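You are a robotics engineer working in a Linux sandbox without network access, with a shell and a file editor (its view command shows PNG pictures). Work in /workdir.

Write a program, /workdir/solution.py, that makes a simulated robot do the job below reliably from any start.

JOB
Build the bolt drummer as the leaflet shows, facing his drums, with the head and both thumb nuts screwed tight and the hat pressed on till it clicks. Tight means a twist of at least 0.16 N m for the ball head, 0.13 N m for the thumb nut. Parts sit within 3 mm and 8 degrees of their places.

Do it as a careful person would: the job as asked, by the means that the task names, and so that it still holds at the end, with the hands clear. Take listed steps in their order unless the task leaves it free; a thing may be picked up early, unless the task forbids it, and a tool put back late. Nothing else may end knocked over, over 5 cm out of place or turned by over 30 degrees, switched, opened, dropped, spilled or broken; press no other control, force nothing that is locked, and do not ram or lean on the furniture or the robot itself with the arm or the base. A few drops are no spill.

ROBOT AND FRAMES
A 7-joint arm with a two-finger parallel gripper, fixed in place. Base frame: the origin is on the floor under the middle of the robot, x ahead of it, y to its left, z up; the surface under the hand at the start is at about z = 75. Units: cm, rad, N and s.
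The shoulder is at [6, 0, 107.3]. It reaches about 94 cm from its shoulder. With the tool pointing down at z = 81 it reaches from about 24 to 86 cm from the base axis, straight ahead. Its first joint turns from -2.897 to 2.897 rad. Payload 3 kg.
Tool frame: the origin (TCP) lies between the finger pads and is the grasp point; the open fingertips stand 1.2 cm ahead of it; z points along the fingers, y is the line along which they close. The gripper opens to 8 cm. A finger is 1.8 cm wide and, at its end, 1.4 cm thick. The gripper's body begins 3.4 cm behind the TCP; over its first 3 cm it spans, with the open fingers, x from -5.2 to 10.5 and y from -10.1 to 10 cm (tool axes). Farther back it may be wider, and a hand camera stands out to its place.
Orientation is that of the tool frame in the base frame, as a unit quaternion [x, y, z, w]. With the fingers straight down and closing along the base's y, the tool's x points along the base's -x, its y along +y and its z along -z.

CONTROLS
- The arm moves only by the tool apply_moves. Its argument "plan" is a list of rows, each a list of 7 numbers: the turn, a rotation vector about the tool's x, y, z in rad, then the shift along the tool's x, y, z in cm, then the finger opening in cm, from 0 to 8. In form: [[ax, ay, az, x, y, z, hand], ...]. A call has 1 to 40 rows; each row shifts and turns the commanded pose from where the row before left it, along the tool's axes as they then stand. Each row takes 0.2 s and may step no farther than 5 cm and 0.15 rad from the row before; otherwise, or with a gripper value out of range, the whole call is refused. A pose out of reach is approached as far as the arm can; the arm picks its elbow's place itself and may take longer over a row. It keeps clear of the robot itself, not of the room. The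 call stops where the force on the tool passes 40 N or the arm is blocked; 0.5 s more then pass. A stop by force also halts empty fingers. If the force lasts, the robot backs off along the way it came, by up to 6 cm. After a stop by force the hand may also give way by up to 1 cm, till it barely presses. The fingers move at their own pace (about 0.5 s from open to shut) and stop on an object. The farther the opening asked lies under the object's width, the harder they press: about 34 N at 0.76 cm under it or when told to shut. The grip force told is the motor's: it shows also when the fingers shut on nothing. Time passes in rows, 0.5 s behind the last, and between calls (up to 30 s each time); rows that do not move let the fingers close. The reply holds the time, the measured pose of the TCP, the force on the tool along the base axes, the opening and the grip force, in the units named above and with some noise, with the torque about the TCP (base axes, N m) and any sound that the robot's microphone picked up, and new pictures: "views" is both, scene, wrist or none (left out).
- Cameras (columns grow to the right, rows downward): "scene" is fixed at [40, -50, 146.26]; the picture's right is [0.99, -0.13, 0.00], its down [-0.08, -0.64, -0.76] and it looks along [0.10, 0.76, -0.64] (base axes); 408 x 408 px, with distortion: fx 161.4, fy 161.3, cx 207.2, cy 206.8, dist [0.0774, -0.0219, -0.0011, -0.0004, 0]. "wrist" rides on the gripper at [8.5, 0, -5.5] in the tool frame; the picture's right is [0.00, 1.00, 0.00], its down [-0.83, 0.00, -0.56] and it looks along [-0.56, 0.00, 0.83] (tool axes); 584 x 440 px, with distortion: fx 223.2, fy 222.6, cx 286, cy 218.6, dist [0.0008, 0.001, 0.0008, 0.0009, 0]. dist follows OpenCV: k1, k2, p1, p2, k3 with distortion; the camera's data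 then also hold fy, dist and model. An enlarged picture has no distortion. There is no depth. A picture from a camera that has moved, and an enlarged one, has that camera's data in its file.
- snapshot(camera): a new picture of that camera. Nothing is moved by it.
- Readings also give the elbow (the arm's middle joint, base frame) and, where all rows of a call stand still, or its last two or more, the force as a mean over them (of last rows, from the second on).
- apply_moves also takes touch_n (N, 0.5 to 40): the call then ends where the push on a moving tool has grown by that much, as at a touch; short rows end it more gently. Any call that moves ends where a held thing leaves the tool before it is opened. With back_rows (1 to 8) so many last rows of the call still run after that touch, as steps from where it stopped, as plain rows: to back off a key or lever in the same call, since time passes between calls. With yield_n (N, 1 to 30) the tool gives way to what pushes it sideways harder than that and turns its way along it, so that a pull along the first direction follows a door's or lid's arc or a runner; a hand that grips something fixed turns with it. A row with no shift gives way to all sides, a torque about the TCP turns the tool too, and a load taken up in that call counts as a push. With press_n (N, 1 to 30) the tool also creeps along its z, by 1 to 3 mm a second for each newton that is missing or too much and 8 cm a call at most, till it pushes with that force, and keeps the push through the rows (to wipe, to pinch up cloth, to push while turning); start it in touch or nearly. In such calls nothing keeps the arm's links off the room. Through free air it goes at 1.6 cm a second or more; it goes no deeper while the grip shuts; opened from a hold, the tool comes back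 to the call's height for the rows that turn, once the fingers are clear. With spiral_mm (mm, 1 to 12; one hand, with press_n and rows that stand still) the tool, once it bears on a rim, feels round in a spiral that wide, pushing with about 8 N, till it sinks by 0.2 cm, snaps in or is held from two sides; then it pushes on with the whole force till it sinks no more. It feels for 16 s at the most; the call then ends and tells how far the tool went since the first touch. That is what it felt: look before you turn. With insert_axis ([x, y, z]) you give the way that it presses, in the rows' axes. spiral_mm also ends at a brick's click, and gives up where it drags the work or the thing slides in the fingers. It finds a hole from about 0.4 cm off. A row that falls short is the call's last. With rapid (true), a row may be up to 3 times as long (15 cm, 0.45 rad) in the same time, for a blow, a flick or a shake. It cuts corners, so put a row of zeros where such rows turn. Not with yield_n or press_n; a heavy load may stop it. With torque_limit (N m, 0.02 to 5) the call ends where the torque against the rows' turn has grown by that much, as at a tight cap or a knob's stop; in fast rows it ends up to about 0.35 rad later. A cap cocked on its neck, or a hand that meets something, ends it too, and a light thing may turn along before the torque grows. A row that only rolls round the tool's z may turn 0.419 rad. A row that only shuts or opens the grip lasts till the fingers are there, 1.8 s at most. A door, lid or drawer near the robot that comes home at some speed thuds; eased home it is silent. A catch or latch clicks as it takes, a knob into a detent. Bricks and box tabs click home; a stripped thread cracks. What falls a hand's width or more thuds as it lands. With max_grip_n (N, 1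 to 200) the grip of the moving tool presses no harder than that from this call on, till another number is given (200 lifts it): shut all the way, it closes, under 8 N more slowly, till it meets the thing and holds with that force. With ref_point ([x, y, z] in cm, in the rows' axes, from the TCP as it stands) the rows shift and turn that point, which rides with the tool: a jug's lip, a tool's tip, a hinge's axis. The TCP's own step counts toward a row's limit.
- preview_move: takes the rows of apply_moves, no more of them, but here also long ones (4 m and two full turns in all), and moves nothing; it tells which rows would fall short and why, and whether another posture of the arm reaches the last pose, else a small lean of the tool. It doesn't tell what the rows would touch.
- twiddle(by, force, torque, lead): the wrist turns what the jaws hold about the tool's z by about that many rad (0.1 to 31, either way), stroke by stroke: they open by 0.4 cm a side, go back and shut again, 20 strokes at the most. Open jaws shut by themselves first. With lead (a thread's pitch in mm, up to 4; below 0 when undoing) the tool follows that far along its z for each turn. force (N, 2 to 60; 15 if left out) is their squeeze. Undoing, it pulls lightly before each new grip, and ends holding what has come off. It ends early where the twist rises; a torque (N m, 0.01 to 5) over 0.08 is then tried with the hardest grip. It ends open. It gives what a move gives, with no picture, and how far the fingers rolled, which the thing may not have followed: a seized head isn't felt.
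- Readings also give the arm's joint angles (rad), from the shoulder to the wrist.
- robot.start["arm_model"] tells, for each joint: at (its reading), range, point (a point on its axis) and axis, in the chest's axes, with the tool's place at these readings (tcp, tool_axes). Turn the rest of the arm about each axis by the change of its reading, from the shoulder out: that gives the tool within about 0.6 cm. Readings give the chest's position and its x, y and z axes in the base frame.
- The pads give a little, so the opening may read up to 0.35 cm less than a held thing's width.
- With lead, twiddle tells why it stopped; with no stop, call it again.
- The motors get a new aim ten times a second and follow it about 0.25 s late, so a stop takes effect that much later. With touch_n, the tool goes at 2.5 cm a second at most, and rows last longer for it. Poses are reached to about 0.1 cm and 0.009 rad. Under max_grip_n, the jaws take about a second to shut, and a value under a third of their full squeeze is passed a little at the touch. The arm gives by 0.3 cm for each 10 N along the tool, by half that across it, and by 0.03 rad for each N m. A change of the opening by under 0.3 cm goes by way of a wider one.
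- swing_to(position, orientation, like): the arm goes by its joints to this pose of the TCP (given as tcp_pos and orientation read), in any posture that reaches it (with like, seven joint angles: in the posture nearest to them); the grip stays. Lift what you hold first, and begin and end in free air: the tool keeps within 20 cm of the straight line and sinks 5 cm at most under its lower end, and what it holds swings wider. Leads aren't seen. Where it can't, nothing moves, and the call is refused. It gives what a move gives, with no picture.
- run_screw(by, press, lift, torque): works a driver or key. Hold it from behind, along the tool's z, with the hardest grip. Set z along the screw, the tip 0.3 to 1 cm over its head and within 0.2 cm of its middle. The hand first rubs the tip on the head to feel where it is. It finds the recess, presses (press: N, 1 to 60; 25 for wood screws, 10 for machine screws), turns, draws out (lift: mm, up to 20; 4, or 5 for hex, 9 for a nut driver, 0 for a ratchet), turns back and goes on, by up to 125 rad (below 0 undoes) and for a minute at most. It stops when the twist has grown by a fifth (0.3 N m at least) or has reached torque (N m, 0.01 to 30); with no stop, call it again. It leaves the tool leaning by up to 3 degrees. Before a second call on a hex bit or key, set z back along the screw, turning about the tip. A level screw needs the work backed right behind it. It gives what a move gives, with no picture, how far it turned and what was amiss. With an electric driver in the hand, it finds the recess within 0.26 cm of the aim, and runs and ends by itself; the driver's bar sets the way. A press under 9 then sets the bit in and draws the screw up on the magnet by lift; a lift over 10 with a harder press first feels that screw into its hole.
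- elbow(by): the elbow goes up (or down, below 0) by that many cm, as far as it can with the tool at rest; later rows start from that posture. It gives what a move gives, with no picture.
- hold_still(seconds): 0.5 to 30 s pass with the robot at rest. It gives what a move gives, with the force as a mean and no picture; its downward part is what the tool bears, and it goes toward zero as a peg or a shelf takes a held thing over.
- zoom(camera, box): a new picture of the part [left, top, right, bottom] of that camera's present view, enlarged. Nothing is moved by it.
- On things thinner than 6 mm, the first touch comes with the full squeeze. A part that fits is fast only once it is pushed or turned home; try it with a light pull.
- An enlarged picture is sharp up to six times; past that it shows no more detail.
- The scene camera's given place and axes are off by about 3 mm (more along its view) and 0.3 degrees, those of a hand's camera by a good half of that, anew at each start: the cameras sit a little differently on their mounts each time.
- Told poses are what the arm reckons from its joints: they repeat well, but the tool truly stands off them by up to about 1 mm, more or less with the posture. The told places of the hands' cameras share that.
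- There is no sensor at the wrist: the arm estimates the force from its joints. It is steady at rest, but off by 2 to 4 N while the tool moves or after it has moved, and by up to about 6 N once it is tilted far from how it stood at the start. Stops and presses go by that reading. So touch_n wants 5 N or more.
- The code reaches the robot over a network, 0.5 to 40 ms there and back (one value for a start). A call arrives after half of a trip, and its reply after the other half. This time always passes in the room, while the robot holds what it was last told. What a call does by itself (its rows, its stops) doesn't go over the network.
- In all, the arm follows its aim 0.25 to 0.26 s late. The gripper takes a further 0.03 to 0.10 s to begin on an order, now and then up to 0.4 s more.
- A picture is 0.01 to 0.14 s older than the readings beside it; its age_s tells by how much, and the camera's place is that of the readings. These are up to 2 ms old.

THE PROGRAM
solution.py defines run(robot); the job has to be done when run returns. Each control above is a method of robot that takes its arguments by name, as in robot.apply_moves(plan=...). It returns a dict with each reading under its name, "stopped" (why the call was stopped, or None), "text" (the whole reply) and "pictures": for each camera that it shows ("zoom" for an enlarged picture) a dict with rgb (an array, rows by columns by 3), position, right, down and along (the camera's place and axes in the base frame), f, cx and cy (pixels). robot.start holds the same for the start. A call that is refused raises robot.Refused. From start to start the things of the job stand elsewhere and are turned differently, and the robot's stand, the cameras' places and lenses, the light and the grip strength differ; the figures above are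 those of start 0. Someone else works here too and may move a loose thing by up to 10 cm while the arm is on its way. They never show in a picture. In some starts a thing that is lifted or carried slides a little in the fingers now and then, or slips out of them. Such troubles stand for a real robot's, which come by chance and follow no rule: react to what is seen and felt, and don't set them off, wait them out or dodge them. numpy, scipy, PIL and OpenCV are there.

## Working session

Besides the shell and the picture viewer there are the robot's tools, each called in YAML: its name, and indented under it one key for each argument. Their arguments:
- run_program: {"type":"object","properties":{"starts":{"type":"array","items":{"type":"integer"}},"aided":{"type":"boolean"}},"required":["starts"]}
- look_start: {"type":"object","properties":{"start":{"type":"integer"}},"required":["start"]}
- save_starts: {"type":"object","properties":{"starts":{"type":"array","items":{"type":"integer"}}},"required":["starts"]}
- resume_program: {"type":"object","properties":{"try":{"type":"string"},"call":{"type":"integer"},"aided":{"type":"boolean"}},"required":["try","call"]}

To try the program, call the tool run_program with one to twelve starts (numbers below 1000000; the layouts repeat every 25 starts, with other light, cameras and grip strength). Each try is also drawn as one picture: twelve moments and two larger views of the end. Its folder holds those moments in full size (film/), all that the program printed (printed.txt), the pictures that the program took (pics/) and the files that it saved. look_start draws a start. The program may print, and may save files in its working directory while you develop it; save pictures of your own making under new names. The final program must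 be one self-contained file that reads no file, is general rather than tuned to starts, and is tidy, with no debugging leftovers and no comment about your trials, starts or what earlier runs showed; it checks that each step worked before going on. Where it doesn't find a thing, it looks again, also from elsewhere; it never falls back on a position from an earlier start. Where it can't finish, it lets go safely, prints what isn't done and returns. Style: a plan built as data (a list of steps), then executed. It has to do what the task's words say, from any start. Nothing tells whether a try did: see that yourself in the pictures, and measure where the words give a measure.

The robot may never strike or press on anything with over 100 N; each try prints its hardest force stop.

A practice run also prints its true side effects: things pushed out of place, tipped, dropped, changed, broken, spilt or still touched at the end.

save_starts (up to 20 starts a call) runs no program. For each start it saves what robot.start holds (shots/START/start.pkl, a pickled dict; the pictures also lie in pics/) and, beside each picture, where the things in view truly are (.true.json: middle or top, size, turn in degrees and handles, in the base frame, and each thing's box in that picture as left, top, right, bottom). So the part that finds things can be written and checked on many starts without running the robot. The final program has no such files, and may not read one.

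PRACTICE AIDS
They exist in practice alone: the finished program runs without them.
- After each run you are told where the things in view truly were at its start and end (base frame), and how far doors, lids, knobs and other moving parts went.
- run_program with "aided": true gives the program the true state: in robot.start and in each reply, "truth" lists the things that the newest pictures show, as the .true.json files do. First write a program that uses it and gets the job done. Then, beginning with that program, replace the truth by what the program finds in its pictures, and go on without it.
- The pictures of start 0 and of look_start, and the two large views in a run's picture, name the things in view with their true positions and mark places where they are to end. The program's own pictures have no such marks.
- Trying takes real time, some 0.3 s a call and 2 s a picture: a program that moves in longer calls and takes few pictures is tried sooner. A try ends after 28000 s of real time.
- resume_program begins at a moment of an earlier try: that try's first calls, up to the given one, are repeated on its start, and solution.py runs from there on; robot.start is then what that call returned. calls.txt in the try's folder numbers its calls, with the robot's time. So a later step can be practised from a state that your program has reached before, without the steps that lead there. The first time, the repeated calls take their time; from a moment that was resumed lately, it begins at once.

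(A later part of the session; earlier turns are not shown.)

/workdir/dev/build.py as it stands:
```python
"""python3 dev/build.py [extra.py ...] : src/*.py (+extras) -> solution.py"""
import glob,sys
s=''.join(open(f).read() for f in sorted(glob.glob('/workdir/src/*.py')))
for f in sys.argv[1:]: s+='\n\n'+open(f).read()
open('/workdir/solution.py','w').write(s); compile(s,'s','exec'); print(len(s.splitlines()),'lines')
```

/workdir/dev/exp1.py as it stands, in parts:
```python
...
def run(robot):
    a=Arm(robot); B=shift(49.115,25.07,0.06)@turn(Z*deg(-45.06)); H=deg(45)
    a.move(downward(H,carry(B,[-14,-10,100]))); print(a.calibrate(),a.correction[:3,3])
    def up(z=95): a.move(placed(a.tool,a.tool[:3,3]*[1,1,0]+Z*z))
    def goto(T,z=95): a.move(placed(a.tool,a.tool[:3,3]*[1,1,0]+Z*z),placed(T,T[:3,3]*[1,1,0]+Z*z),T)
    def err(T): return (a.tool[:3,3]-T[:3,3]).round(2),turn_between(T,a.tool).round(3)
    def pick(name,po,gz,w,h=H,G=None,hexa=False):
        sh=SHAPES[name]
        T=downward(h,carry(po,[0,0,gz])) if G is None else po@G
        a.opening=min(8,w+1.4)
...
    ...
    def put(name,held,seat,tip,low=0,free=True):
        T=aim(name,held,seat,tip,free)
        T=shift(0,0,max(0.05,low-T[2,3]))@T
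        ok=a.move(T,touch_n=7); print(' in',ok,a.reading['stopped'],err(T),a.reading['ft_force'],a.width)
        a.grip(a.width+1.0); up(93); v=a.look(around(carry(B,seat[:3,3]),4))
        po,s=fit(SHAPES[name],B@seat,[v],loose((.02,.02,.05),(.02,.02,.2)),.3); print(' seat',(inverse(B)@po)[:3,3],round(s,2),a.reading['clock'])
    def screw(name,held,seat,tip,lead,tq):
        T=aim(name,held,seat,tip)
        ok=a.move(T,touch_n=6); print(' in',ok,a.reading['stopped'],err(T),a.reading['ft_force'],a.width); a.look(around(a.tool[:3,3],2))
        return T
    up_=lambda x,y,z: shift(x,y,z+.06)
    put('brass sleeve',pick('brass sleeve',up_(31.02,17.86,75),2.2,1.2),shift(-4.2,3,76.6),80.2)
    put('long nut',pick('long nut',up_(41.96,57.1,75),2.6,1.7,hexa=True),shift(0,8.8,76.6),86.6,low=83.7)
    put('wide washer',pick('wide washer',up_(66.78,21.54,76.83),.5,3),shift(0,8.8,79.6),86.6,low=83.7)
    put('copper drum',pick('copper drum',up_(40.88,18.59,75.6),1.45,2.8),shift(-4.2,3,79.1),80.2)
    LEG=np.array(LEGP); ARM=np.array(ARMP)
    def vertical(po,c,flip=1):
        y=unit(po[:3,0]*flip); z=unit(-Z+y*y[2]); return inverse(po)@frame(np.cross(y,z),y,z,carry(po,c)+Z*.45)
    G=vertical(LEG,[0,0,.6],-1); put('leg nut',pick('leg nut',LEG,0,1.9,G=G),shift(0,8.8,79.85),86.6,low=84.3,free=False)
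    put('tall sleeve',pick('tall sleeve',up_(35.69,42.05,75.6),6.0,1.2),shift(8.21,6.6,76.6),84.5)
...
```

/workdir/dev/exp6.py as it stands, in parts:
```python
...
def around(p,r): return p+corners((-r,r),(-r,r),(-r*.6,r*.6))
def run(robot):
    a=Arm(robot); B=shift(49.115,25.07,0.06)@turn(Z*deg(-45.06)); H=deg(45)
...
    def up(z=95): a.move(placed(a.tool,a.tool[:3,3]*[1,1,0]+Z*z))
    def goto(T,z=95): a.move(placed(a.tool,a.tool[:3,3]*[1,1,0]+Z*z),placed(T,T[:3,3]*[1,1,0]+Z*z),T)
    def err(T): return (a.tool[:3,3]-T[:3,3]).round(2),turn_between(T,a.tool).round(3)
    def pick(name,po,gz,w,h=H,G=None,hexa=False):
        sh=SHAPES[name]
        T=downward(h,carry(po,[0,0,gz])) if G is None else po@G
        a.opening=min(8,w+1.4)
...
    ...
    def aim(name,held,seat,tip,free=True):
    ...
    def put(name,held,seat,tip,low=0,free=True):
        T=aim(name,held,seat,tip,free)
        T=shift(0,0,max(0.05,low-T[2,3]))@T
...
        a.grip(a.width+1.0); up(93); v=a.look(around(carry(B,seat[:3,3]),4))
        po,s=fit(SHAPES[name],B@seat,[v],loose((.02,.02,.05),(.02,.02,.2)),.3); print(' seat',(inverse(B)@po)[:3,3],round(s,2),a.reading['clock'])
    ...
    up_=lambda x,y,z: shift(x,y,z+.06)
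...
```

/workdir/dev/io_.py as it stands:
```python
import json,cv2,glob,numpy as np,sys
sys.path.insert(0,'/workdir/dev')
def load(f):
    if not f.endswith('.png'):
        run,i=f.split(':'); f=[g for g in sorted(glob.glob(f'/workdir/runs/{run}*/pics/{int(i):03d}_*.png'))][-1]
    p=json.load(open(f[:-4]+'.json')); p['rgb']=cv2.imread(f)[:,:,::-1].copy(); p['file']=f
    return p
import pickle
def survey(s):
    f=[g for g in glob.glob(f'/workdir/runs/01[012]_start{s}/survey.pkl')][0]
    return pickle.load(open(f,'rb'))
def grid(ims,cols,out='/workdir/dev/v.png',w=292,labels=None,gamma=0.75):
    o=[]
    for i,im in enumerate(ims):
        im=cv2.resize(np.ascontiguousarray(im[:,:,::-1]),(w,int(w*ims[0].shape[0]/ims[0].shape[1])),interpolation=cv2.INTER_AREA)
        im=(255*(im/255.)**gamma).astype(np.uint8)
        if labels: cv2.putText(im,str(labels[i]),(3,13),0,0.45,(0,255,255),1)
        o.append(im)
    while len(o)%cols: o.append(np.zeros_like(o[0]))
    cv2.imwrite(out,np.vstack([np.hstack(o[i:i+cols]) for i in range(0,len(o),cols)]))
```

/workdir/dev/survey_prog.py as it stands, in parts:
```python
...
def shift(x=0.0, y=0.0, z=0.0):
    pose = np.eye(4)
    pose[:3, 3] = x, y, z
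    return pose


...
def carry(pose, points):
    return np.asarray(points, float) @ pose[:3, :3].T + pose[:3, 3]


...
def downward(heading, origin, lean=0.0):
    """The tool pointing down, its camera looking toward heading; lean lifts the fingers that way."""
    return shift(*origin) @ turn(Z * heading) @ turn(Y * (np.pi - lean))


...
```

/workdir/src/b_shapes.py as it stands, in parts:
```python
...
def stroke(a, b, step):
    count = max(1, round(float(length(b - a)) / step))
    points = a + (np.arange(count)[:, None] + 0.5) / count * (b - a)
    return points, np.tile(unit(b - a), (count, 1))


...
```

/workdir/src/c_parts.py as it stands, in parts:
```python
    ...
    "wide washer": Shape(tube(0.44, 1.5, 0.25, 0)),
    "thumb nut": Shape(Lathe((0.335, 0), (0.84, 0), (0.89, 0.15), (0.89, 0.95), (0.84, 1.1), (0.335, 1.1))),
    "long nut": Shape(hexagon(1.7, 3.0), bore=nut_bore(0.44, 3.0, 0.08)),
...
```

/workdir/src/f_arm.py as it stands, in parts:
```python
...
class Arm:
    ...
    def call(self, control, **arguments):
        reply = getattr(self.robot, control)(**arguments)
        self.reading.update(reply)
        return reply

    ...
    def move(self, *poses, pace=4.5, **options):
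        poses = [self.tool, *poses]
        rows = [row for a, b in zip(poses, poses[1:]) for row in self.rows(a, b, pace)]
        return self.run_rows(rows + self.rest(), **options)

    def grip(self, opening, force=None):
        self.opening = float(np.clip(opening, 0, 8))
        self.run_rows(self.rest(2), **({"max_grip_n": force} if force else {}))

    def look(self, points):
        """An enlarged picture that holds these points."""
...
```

resume_program:
  try: "019_start1"
  call: 333
  aided: true

```text
start 1: the program ran to its end; ended at 518 s after 110 calls; force stops 0; side effects: none; picture: runs/020_start1/film.png
truly, at the start (base frame, cm): long nut middle [41.9, 57.1, 76.5], turned 117.0 degrees; leg nut middle [48.4, 46.1, 76.2], turned -41.0 degrees; coil spring middle [68.3, 14.1, 77.1], turned 100.0 degrees; arm nut middle [65.8, 3.5, 77.6], turned 123.0 degrees; steel sleeve middle [61.2, 8.1, 77.9], turned -45.0 degrees; small cymbal middle [29.3, 46.3, 76.9], turned -45.0 degrees; felt washer middle [38.9, 25.5, 76.8], turned -45.0 degrees; tall sleeve middle [35.7, 42.1, 78.9], turned -45.0 degrees; large cymbal middle [24.7, 38.9, 76.9], turned -45.0 degrees; brass sleeve middle [31.1, 17.9, 76.2], turned 49.0 degrees; brass sleeve middle [54.0, -5.4, 76.2], turned -165.0 degrees; copper drum middle [40.9, 18.6, 76.4], turned 76.0 degrees; six-sided drum middle [28.4, 28.1, 76.4], turned 0.0 degrees; ball bearing middle [35.6, 11.4, 77.0], turned -111.0 degrees; ball head middle [55.8, 44.3, 76.5], turned 19.0 degrees; steel hat middle [43.6, 10.5, 76.2], turned 50.0 degrees
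truly, at the end (base frame, cm): long nut middle [55.3, 31.4, 78.1], turned 134.0 degrees; wide washer middle [55.3, 31.4, 79.7], turned -48.0 degrees; leg nut middle [54.2, 30.4, 79.0], turned -50.0 degrees; coil spring middle [55.3, 31.5, 82.6], turned 94.0 degrees; arm nut middle [53.7, 30.0, 83.7], turned -49.0 degrees; steel sleeve middle [48.0, 35.6, 78.9], turned -45.0 degrees; small cymbal middle [48.0, 35.6, 81.1], turned -45.0 degrees; felt washer middle [38.9, 25.5, 76.8], turned -45.0 degrees; tall sleeve middle [59.6, 24.1, 79.9], turned -45.0 degrees; large cymbal middle [24.7, 38.9, 76.9], turned -45.0 degrees; brass sleeve middle [48.3, 30.2, 77.8], turned 49.0 degrees; copper drum middle [48.7, 13.8, 76.4], turned 72.0 degrees; six-sided drum middle [28.3, 28.1, 76.4], turned 0.0 degrees; ball bearing middle [35.6, 11.4, 77.0], turned -111.0 degrees; ball head middle [55.3, 31.4, 86.7], turned -32.0 degrees; steel plinth middle [52.6, 28.7, 81.1], turned -45.0 degrees
{'leg ': (-46.0, 79.0), 'arm ': (-43.0, 83.7), 'ball': (1.0, 86.7)}
0 0.3 held 0.24 0.07 {'leg ': (-47.0, 79.0), 'arm ': (-44.0, 83.7), 'ball': (-11.0, 86.7)} []
1 0.3 held 0.26 0.2 {'leg ': (-47.0, 79.0), 'arm ': (-44.0, 83.7), 'ball': (-22.0, 86.7)} []
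2 0.3 held 0.24 0.1 {'leg ': (-47.0, 79.0), 'arm ': (-45.0, 83.7), 'ball': (-25.0, 86.7)} []
3 0.3 held 0.25 0.02 {'leg ': (-48.0, 79.0), 'arm ': (-46.0, 83.7), 'ball': (-26.0, 86.7)} []
4 0.3 held 0.29 0.2 {'leg ': (-48.0, 79.0), 'arm ': (-46.0, 83.7), 'ball': (-27.0, 86.7)} []
5 0.3 held 0.39 0.1 {'leg ': (-48.0, 79.0), 'arm ': (-46.0, 83.7), 'ball': (-27.0, 86.7)} []
6 0.3 held 0.36 0.19 {'leg ': (-48.0, 79.0), 'arm ': (-47.0, 83.7), 'ball': (-28.0, 86.7)} []
7 0.3 held 0.36 0.09 {'leg ': (-49.0, 79.0), 'arm ': (-47.0, 83.7), 'ball': (-29.0, 86.7)} []
8 0.3 held 0.34 0.05 {'leg ': (-49.0, 79.0), 'arm ': (-48.0, 83.7), 'ball': (-30.0, 86.7)} []
9 0.3 held 0.4 0.21 {'leg ': (-49.0, 79.0), 'arm ': (-48.0, 83.7), 'ball': (-31.0, 86.7)} []
10 0.3 held 0.42 0.08 {'leg ': (-49.0, 79.0), 'arm ': (-49.0, 83.7), 'ball': (-31.0, 86.7)} []
11 0.3 held 0.25 0.15 {'leg ': (-50.0, 79.0), 'arm ': (-49.0, 83.7), 'ball': (-32.0, 86.7)} []
12 0.1 held 0.09 0.07 {'leg ': (-50.0, 79.0), 'arm ': (-49.0, 83.7), 'ball': (-32.0, 86.7)} []
13 0.1 held 0.11 0.05 {'leg ': (-50.0, 79.0), 'arm ': (-49.0, 83.7), 'ball': (-32.0, 86.7)} []
14 0.1 held 0.16 0.02 {'leg ': (-49.0, 79.0), 'arm ': (-49.0, 83.7), 'ball': (-32.0, 86.7)} []
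15 0.1 held 0.21 0.14 {'leg ': (-50.0, 79.0), 'arm ': (-49.0, 83.7), 'ball': (-32.0, 86.7)} []
16 1.2 held 0.25 0.12 {'leg ': (-50.0, 79.0), 'arm ': (-49.0, 83.7), 'ball': (-32.0, 86.7)} []
17 1.2 held 0.18 0.03 {'leg ': (-50.0, 79.0), 'arm ': (-49.0, 83.7), 'ball': (-32.0, 86.7)} []
```

```bash
cd /workdir
python3 - <<'E'
import sys; sys.path.insert(0,'dev')
from io_ import *
print([(t['name'],t['centre'],t['yaw']) for t in survey(1)['things'] if t['name'] in('thumb nut','ball bearing','small cymbal')])
s=open('dev/exp1.py').read()
a=s.index("    put('brass sleeve'")
s=s[:a]+'''    def snd(r): return [l for l in r['text'].split('\\n') if 'sound' in l or 'heard' in l or 'click' in l or 'crack' in l]
    put('large cymbal',pick('large cymbal',up_(24.73,38.87,76.72),.5,4.8),shift(8.21,6.6,82.9),84.5,low=85.2)
    put('felt washer',pick('felt washer',up_(38.85,25.45,76.42),1.3,1.4),shift(-8.21,6.6,81.4),83.5,low=85.2)
    put('small cymbal',pick('small cymbal',up_(75.67,12.7,76.72),.5,3.4),shift(-8.21,6.6,81.9),83.5,low=85.2)
    T=aim('hat',pick('hat',up_(43.55,10.45,75.6),1.45,1.6),shift(0,8.8,87.75),88.3)
    a.move(shift(0,0,.6)@T)
    for i in range(16):
        r=a.call('apply_moves',plan=[[0,0,0,0,0,.1,0]]); print('hat',round(r['tcp_pos'][2]-T[2,3],2),r['ft_force'],r['grip_width'],snd(r),r['stopped'],[k for k in r if 'sou' in k])
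        if r['ft_force'][2]>30 or r['stopped']: break
    a.grip(3); up(95); a.look(around(carry(B,[0,8.8,88]),2.5))
'''
s=s.replace("a.move(downward(H,carry(B,[-14,-10,100])))","a.opening=8; a.move(shift(0,0,8)@a.tool,downward(H,carry(B,[-14,-10,100])))").replace("ok=a.move(T,touch_n=7); print(' in'","ok=a.move(T,touch_n=7,pace=.25); print(' in'")
s=s.replace("low=85.2)","low=0)")
open('dev/exp6.py','w').write(s)
E
python3 dev/build.py dev/exp6.py; tail -2 runs/020_start1/calls.txt
```

```text
[('small cymbal', [29.3, 46.3, 76.9], -45.0), ('ball bearing', [35.6, 11.4, 77.0], -111.0), ('small cymbal', [75.7, 12.7, 76.9], -45.0)]
678 lines
442 517.9 s apply_moves
443 517.9 s zoom
```

```bash
cd /workdir && ls src dev && wc -l src/* && cat dev/exp6.py
```

```text
dev:
base.py
build.py
exp1.py
exp1_c.py
exp2.py
exp3.py
exp4.py
exp5.py
exp6.py
io_.py
lib.py
m0.png
m1.png
mont.py
mz.py
rob.py
rp.py
stats.py
survey_prog.py
v.png
v2.png

src:
a_head.py
b_shapes.py
c_parts.py
d_sight.py
f_arm.py
   83 src/a_head.py
  204 src/b_shapes.py
   83 src/c_parts.py
  171 src/d_sight.py
   73 src/f_arm.py
  614 total
import pickle
np.set_printoptions(precision=3,suppress=True,linewidth=150)
def around(p,r): return p+corners((-r,r),(-r,r),(-r*.6,r*.6))
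def run(robot):
    a=Arm(robot); B=shift(49.115,25.07,0.06)@turn(Z*deg(-45.06)); H=deg(45)
    a.opening=8; a.move(shift(0,0,8)@a.tool,downward(H,carry(B,[-14,-10,100]))); print(a.calibrate(),a.correction[:3,3])
    def up(z=95): a.move(placed(a.tool,a.tool[:3,3]*[1,1,0]+Z*z))
    def goto(T,z=95): a.move(placed(a.tool,a.tool[:3,3]*[1,1,0]+Z*z),placed(T,T[:3,3]*[1,1,0]+Z*z),T)
    def err(T): return (a.tool[:3,3]-T[:3,3]).round(2),turn_between(T,a.tool).round(3)
    def pick(name,po,gz,w,h=H,G=None,hexa=False):
        sh=SHAPES[name]
        T=downward(h,carry(po,[0,0,gz])) if G is None else po@G
        a.opening=min(8,w+1.4)
        goto(T@shift(-6,0,-10)); v1=a.look(around(carry(po,sh.centre),sh.radius))
        a.move(shift(0,0,6)@T); v2=a.look(around(carry(po,sh.centre),sh.radius))
        if hexa:
            po=max((fit(sh,po@turn(Z*deg(k)),[v1,v2],loose((.01,.01,.1),.1),.15) for k in range(0,60,10)),key=lambda r:r[1])[0]
        po0=po; po=sweep(sh,po,[v1,v2],np.array([X,Y])*.8,.08); po,s=fit(sh,po,[v1,v2],loose((.01,.01,.05),.15),.15)
        print('PICK',name,'moved',po[:3,3]-po0[:3,3],round(s,2))
        if hexa:
            y=np.arctan2(po[1,0],po[0,0]); h=h+(y-h+deg(30))%deg(60)-deg(30)
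        T=downward(h,carry(po,[0,0,gz])) if G is None else po@G
        a.move(shift(0,0,3)@T); e=err(shift(0,0,3)@T); ok=a.move(T,touch_n=7); print(' err',e,err(T),ok)
        a.grip(0,force=20); print(' width',a.width,a.reading['gripper_force'],a.reading['ft_force'])
        return inverse(a.tool)@po
    def aim(name,held,seat,tip,free=True):
        sh=SHAPES[name]; nonlocal B
        def target():
            S=B@seat
            if free:
                T=S@inverse(held); k=np.arctan2(-T[1,0],-T[0,0]); S=S@turn(Z*wrap(H-k)) 
            return S@inverse(held)
        T=target(); lift=tip+2.0-seat[2,3]; tp=carry(B,[seat[0,3],seat[1,3],tip])
        goto(shift(0,0,lift+2)@T@shift(-7,0,0)); v1=a.look(around(tp,2.5))
        a.move(shift(0,0,lift)@T); v2=a.look(np.vstack([around(tp,1.5),carry(a.tool@held,sh.skin)]))
        cov=[(Shape(*fingers(a.width)),a.tool)]
        po,s=fit(sh,a.tool@held,[v2],loose((.02,.05,.02),(.1,.03,.1),a.tool),.2,cov); h2=inverse(a.tool)@po
        print(' held shift',h2[:3,3]-held[:3,3],turn_between(held,h2),round(s,2)); held=h2
        B2,s=fit(PLINTH,B,[v1,v2],loose(.001,.1),.15,cov+[(sh,po)],pivot=tp); print(' plinth',carry(B2@inverse(B),tp)-tp,round(s,2)); B=B2
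        T=target(); a.move(shift(0,0,lift-1.5)@T); print(' err',err(shift(0,0,lift-1.5)@T))
        return T
    def put(name,held,seat,tip,low=0,free=True):
        T=aim(name,held,seat,tip,free)
        T=shift(0,0,max(0.05,low-T[2,3]))@T
        ok=a.move(T,touch_n=7,pace=.25); print(' in',ok,a.reading['stopped'],err(T),a.reading['ft_force'],a.width)
        a.grip(a.width+1.0); up(93); v=a.look(around(carry(B,seat[:3,3]),4))
        po,s=fit(SHAPES[name],B@seat,[v],loose((.02,.02,.05),(.02,.02,.2)),.3); print(' seat',(inverse(B)@po)[:3,3],round(s,2),a.reading['clock'])
    def screw(name,held,seat,tip,lead,tq):
        T=aim(name,held,seat,tip)
        ok=a.move(T,touch_n=6); print(' in',ok,a.reading['stopped'],err(T),a.reading['ft_force'],a.width); a.look(around(a.tool[:3,3],2))
        return T
    up_=lambda x,y,z: shift(x,y,z+.06)
    def snd(r): return [l for l in r['text'].split('\n') if 'sound' in l or 'heard' in l or 'click' in l or 'crack' in l]
    put('large cymbal',pick('large cymbal',up_(24.73,38.87,76.72),.5,4.8),shift(8.21,6.6,82.9),84.5,low=0)
    put('felt washer',pick('felt washer',up_(38.85,25.45,76.42),1.3,1.4),shift(-8.21,6.6,81.4),83.5,low=0)
    put('small cymbal',pick('small cymbal',up_(75.67,12.7,76.72),.5,3.4),shift(-8.21,6.6,81.9),83.5,low=0)
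    T=aim('hat',pick('hat',up_(43.55,10.45,75.6),1.45,1.6),shift(0,8.8,87.75),88.3)
    a.move(shift(0,0,.6)@T)
    for i in range(16):
        r=a.call('apply_moves',plan=[[0,0,0,0,0,.1,0]]); print('hat',round(r['tcp_pos'][2]-T[2,3],2),r['ft_force'],r['grip_width'],snd(r),r['stopped'],[k for k in r if 'sou' in k])
        if r['ft_force'][2]>30 or r['stopped']: break
    a.grip(3); up(95); a.look(around(carry(B,[0,8.8,88]),2.5))
```

```bash
cd /workdir && cat src/a_head.py src/b_shapes.py src/c_parts.py
```

```text
"""Builds the bolt drummer. Lengths are in cm, angles in rad, poses are 4 x 4 matrices."""
from dataclasses import dataclass, field
from functools import cached_property

import cv2
import numpy as np
from scipy.spatial import ConvexHull
from scipy.spatial.transform import Rotation

X, Y, Z = np.eye(3)
deg = np.radians


# ---------------------------------------------------------------- poses

def shift(x=0.0, y=0.0, z=0.0):
    pose = np.eye(4)
    pose[:3, 3] = x, y, z
    return pose


def turn(vector):
    """The pose that turns by a rotation vector."""
    pose = np.eye(4)
    pose[:3, :3] = cv2.Rodrigues(np.asarray(vector, float))[0]
    return pose


def frame(x, y, z, origin):
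    pose = np.eye(4)
    pose[:3] = np.stack([x, y, z, origin], 1)
    return pose


def inverse(pose):
    return frame(*pose[:3, :3], -pose[:3, 3] @ pose[:3, :3])


def carry(pose, points):
    return np.asarray(points, float) @ pose[:3, :3].T + pose[:3, 3]


def placed(pose, origin):
    """The same orientation at another place."""
    return frame(*pose[:3, :3].T, origin)


def turn_between(a, b):
    """The rotation vector from pose a to pose b, in a's axes."""
    return Rotation.from_matrix(a[:3, :3].T @ b[:3, :3]).as_rotvec()


def length(v):
    return np.sqrt(np.sum(np.square(v), axis=-1))


def unit(v):
    return v / np.maximum(length(v), 1e-9)[..., None]


def angle(a, b):
    return float(np.arccos(np.clip(unit(a) @ unit(b), -1, 1)))


def wrap(a):
    return (a + np.pi) % (2 * np.pi) - np.pi


def aligning(a, b):
    """The shortest turn that takes direction a to direction b."""
    axis = np.cross(a, b)
    if length(axis) < 1e-6:
        axis = np.cross(a, X if abs(a[0]) < 0.9 else Y)
    return turn(unit(axis) * angle(a, b))


def downward(heading, origin, lean=0.0):
    """The tool pointing down, its camera looking toward heading; lean lifts the fingers that way."""
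    return shift(*origin) @ turn(Z * heading) @ turn(Y * (np.pi - lean))


def corners(x, y, z):
    return np.array([(a, b, c) for a in x for b in y for c in z], float)


# ---------------------------------------------------------------- solids
# Each solid tells the signed distance of points, its outline as seen from an eye
# (points and tangents), and points that cover its skin.

def stroke(a, b, step):
    count = max(1, round(float(length(b - a)) / step))
    points = a + (np.arange(count)[:, None] + 0.5) / count * (b - a)
    return points, np.tile(unit(b - a), (count, 1))


def ring(centre, axis, radius, step):
    count = max(8, round(2 * np.pi * radius / step))
    u, v = aligning(Z, axis)[:3, :2].T
    a = np.arange(count)[:, None] * 2 * np.pi / count
    return centre + radius * (np.cos(a) * u + np.sin(a) * v), np.cos(a) * v - np.sin(a) * u


def joined(curves):
    return tuple(np.concatenate(c) for c in zip(*curves))


class Lathe:
    """A turned body; its profile of (r, z) runs outward, up and inward again."""

    def __init__(self, *profile, at=np.eye(4)):
        self.a = np.array(profile, float)
        self.b = np.roll(self.a, -1, 0)
        wall = ((self.a[:, 0] > 0) | (self.b[:, 0] > 0)) & (length(self.b - self.a) > 0)
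        self.a, self.b, self.at, self.back = self.a[wall], self.b[wall], at, inverse(at)

    def distance(self, points):
        p = carry(self.back, points)
        r, z = np.hypot(p[..., 0], p[..., 1]), p[..., 2]
        nearest, inside = np.inf, False
        for (r0, z0), (dr, dz) in zip(self.a, self.b - self.a):
            u, v = r - r0, z - z0
            t = np.clip((u * dr + v * dz) / (dr * dr + dz * dz), 0, 1)
            nearest = np.minimum(nearest, (u - t * dr) ** 2 + (v - t * dz) ** 2)
            if dz:
                inside = inside ^ (((v >= 0) != (v >= dz)) & (u < v * dr / dz))
        return np.where(inside, -1, 1) * np.sqrt(nearest)

    def outline(self, eye, step):
        x, y, height = carry(self.back, eye)
        curves = [ring(Z * z, Z, r, step) for r, z in self.a if r > 0]
        for (r0, z0), (r1, z1) in zip(self.a, self.b):
            if z1 - z0 > step / 2:
                cosine = (r0 + (r1 - r0) / (z1 - z0) * (height - z0)) / max(np.hypot(x, y), 1e-6)
                for side in (-1, 1) if abs(cosine) < 1 else ():
                    a = np.arctan2(y, x) + side * np.arccos(cosine)
                    out = np.array([np.cos(a), np.sin(a), 0])
                    curves.append(stroke(r0 * out + z0 * Z, r1 * out + z1 * Z, step))
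        points, tangents = joined(curves)
        return carry(self.at, points), tangents @ self.at[:3, :3].T

    def skin(self, step):
        rings = [p for a, b in zip(self.a, self.b) for p in np.linspace(a, b, 1 + int(length(b - a) / step), False)]
        return carry(self.at, np.concatenate([ring(Z * z, Z, r, step)[0] for r, z in rings]))


class Block:
    """The convex hull of some corners."""

    def __init__(self, points):
        hull = ConvexHull(points)
        self.planes = hull.equations[np.unique(hull.equations.round(6) + 0.0, axis=0, return_index=True)[1]]
        self.faces = hull.points[hull.simplices]
        self.edges = [hull.points[np.delete(hull.simplices[i], k)]
                      for i, others in enumerate(hull.neighbors) for k, j in enumerate(others)
                      if i < j and hull.equations[i, :3] @ hull.equations[j, :3] < 0.99]

    def distance(self, points):
        return (points @ self.planes[:, :3].T + self.planes[:, 3]).max(-1)

    def outline(self, eye, step):
        return joined([stroke(a, b, step) for a, b in self.edges])

    def skin(self, step):
        lines = [np.linspace(a, b, 2 + int(length(b - a) / step)) for a, b in self.edges]
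        return np.concatenate(lines + [self.faces.mean(1)])


class Rod:
    """A rod with round ends; a ball where both ends are one."""

    def __init__(self, a, b, radius):
        self.a, self.b, self.radius = np.array(a, float), np.array(b, float), radius

    def distance(self, points):
        d, p = self.b - self.a, points - self.a
        t = np.clip(p @ d / max(d @ d, 1e-9), 0, 1)
        return length(p - t[..., None] * d) - self.radius

    def outline(self, eye, step):
        curves, ball = [], length(self.b - self.a) < 1e-6
        for end in (self.a,) if ball else (self.a, self.b):
            sine = self.radius / length(eye - end)
            sight = unit(eye - end)
            curves.append(ring(end + sight * self.radius * sine, sight, self.radius * np.sqrt(1 - sine ** 2), step))
        for side in () if ball else (-1, 1):
            out = side * self.radius * unit(np.cross(self.b - self.a, eye - self.a))
            curves.append(stroke(self.a + out, self.b + out, step))
        return joined(curves)

    def skin(self, step):
        bands = np.linspace(-1.4, 1.4, 3 + int(3 * self.radius / step))
        ball = np.concatenate([ring(Z * self.radius * np.sin(a), Z, self.radius * np.cos(a), step)[0] for a in bands])
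        spine = np.linspace(self.a, self.b, 1 + int(np.ceil(length(self.b - self.a) / step)))
        points = (spine[:, None] + ball).reshape(-1, 3)
        return points[self.distance(points) > -0.02]


class Wire:
    """A line through some points that shows as an edge from every side."""

    def __init__(self, *points):
        self.points = np.array(points, float)

    def distance(self, points):
        return np.zeros(points.shape[:-1])

    def outline(self, eye, step):
        return joined([stroke(a, b, step) for a, b in zip(self.points, self.points[1:])])

    def skin(self, step):
        return self.points


class Shape:
    """A union of solids, less a bore."""
    SIGHT_STEPS = np.concatenate([np.arange(0.04, 0.3, 0.05), np.arange(0.3, 2, 0.13), np.arange(2, 8, 0.22)])

    def __init__(self, *solids, bore=None):
        self.solids, self.bore = solids, bore

    def distance(self, points):
        d = np.min([s.distance(points) for s in self.solids], 0)
        return np.maximum(d, -self.bore.distance(points)) if self.bore else d

    @cached_property
    def skin(self):
        return np.concatenate([s.skin(0.25) for s in self.solids])

    @cached_property
    def centre(self):
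        return (self.skin.min(0) + self.skin.max(0)) / 2

    @cached_property
    def radius(self):
        return float(length(self.skin - self.centre).max())

    def hides(self, points, eye, steps):
        """Which of the points lie behind this shape for that eye."""
        rays = points[:, None] + steps[:, None] * unit(eye - points)[:, None]
        return (self.distance(rays) < -0.006).any(1)

    def covers(self, points, eye):
        """Which of some points off this shape it hides from that eye."""
        sights, hidden = unit(eye - points), np.zeros(len(points), bool)
        middle = ((self.centre - points) * sights).sum(1)
        near = length(points + middle[:, None] * sights - self.centre) < self.radius
        points, sights, way = points[near], sights[near], np.maximum(middle[near] - self.radius, 0.05)
        gap = np.zeros(len(points))
        for _ in range(14):
            gap = self.distance(points + way[:, None] * sights)
            way += np.maximum(gap, 0)
        hidden[near] = gap < 0.02
        return hidden

    def outline(self, eye, step, wanted=None):
        points, tangents = joined([s.outline(eye, step) for s in self.solids + ((self.bore,) if self.bore else ())])
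        keep = length(np.cross(tangents, unit(eye - points))) > 0.2
        if wanted:
            keep &= wanted(points)
        keep[keep] = np.abs(self.distance(points[keep])) < 0.004
        keep[keep] = ~self.hides(points[keep], eye, self.SIGHT_STEPS[self.SIGHT_STEPS < 2 * self.radius])
        return points[keep], tangents[keep]


def box(x, y, z):
    return Block(corners(x, y, z))


def tube(inner, outer, height, bevel):
    return Lathe((inner, 0), (outer - bevel, 0), (outer, bevel), (outer, height - bevel),
                 (outer - bevel, height), (inner, height))


def hexagon(flats, height, phase=0.0):
    a = phase + np.arange(6) * np.pi / 3
    rim = flats / np.sqrt(3) * np.stack([np.cos(a), np.sin(a)], 1)
    return Block([(x, y, z) for x, y in rim for z in (0, height)])


def nut_bore(radius, height, bevel):
    wide = radius + bevel
    return Lathe((0, -0.1), (wide, -0.1), (wide, 0), (radius, bevel), (radius, height - bevel),
                 (wide, height), (wide, height + 0.1), (0, height + 0.1))


def both_sides(make):
    return [solid for side in (-1, 1) for solid in make(np.array([side, 1, 1]))]


# ---------------------------------------------------------------- the kit

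def leg(side):
    hip, knee, ankle = (side * np.array(p) for p in ((0.45, -0.8, 0.65), (1.4, -3.02, 0.8), (1.71, -3.36, -2.55)))
    foot = Block(side * corners((1.44, 1.98), (-4.26, -3.08), (-2.89, -2.55)))
    return [Rod(hip, knee, 0.235), Rod(knee, ankle, 0.235), foot]


def drumming_arm(side):
    shoulder, elbow, hand, butt, tip = (side * np.array(p) for p in (
        (0.86, -0.08, 0.95), (2.5, -0.48, -0.56), (2.32, -2.63, -0.25), (2.2, -2.17, -0.1), (3.58, -5.14, -1.28)))
    return [Rod(shoulder, elbow, 0.18), Rod(elbow, hand, 0.18), Rod(shoulder, shoulder, 0.26),
            Rod(hand, hand, 0.25), Rod(butt, tip, 0.11)]


def cymbal(radius):
    return Shape(Lathe((0.345, 0.3), (0.7, 0.3), (radius, 0), (radius, 0.15), (0.7, 0.44), (0.345, 0.46)))


SHAPES = {
    "brass sleeve": Shape(tube(0.345, 0.6, 2.5, 0.03)),
    "steel sleeve": Shape(tube(0.345, 0.6, 4.6, 0.03)),
    "tall sleeve": Shape(tube(0.345, 0.6, 6.6, 0.03)),
    "coil spring": Shape(tube(0.45, 0.685, 3.0, 0.07)),
    "felt washer": Shape(tube(0.345, 0.7, 0.8, 0)),
    "wide washer": Shape(tube(0.44, 1.5, 0.25, 0)),
    "thumb nut": Shape(Lathe((0.335, 0), (0.84, 0), (0.89, 0.15), (0.89, 0.95), (0.84, 1.1), (0.335, 1.1))),
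    "long nut": Shape(hexagon(1.7, 3.0), bore=nut_bore(0.44, 3.0, 0.08)),
    "ball bearing": Shape(tube(0.85, 2.0, 1.2, 0.06), tube(1.2, 1.6, 1.2, 0)),
    "copper drum": Shape(Lathe((0, 0), (1.33, 0), (1.33, 1.4), (1.39, 1.4), (1.39, 1.6), (0, 1.6))),
    "six-sided drum": Shape(hexagon(2.7, 1.4), Lathe((0, 1), (1.31, 1), (1.31, 1.6), (0, 1.6))),
    "small cymbal": cymbal(1.7),
    "large cymbal": cymbal(2.4),
    "leg nut": Shape(hexagon(1.9, 1.2, deg(30)), *both_sides(leg), bore=nut_bore(0.44, 1.2, 0.08)),
    "arm nut": Shape(hexagon(1.7, 1.4), *both_sides(drumming_arm), bore=nut_bore(0.44, 1.4, 0.08)),
    "ball head": Shape(Rod((0, 0, 1.5), (0, 0, 1.5), 1.25), Lathe((0.42, 0), (0.7, 0), (0.7, 1), (0.42, 1)),
                       Lathe((0, 2), (0.25, 2), (0.25, 2.85), (0.17, 3.05), (0, 3.05))),
    "hat": Shape(Lathe((0, 0), (1.5, 0), (1.5, 0.16), (0.805, 0.16), (0.805, 1.06), (0.705, 1.16), (0, 1.16))),
}


# ---------------------------------------------------------------- the work board
# Its frame has the board's middle as origin, x to the right and y away from the plinth's front.

DESK, BOARD, PLATE = 75.0, 75.6, 76.6


def post(x, y, radius, top):
    """A steel post with a threaded tip."""
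    neck = top - 2 * radius - 0.58
    return Lathe((0, PLATE), (radius - 0.015, PLATE), (radius - 0.015, neck), (radius, neck), (radius, top - radius / 2),
                 (radius - 0.1, top), (0, top), at=shift(x, y))


def cradle(side):
    wall = [(x, 0.7 + side[0] * y, z) for x in (-1.8, 1.8)
            for y, z in ((0.66, PLATE), (0.94, PLATE), (0.94, 77.43), (0.78, 77.43), (0.66, 77.25))]
    roller = Lathe((0, -0.2), (0.3, -0.2), (0.3, 1.6), (0, 1.6), at=shift(side[0] * 1.43, 0, 76.93) @ turn(-X * deg(90)))
    pin = Lathe((0, PLATE), (0.285, PLATE), (0.285, 80.08), (0.195, 80.2), (0, 80.2), at=shift(side[0] * 4.2, 3))
    return [Block(wall), roller, pin]


PLINTH = Shape(Block(np.vstack([corners((-10, 10), (-1, 11), (BOARD, PLATE - 0.08)),
                                corners((-9.92, 9.92), (-0.92, 10.92), (PLATE,))])),
               post(0, 8.8, 0.4, 86.6), post(-8.21, 6.6, 0.3, 83.46), post(8.21, 6.6, 0.3, 84.49), *both_sides(cradle))


# ---------------------------------------------------------------- the hand, in the tool's frame

def pad_edges(opening):
    """The edges of the finger pads that the wrist camera sees."""
    lines = [[(0.9, 0.953, 0.7), (0.9, 0.949, -0.6)], [(0.9, 1.35, -0.706), (0.9, 1.0, -0.706)],
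             [(0.8, 0.811, -0.712), (-0.8, 0.811, -0.712)], [(-0.86, 0.75, -0.671), (-0.86, 0.1, -0.671)],
             [(0.765, 0.1, 0.96), (0.765, 1.3, 0.96)]]
    return Shape(*[Wire(*(line + Y * opening / 2) * (1, side, 1)) for line in lines for side in (-1, 1)])


def fingers(opening):
    finger = np.vstack([corners((-0.9, 0.9), (0, 1.4), (1.2,)), corners((-0.92, 0.92), (0, 1.5), (-0.7,)),
                        corners((-1.1, 1.1), (0.3, 2.8), (-3.4,))])
    return [Block((finger + Y * opening / 2) * (1, side, 1)) for side in (-1, 1)]
```

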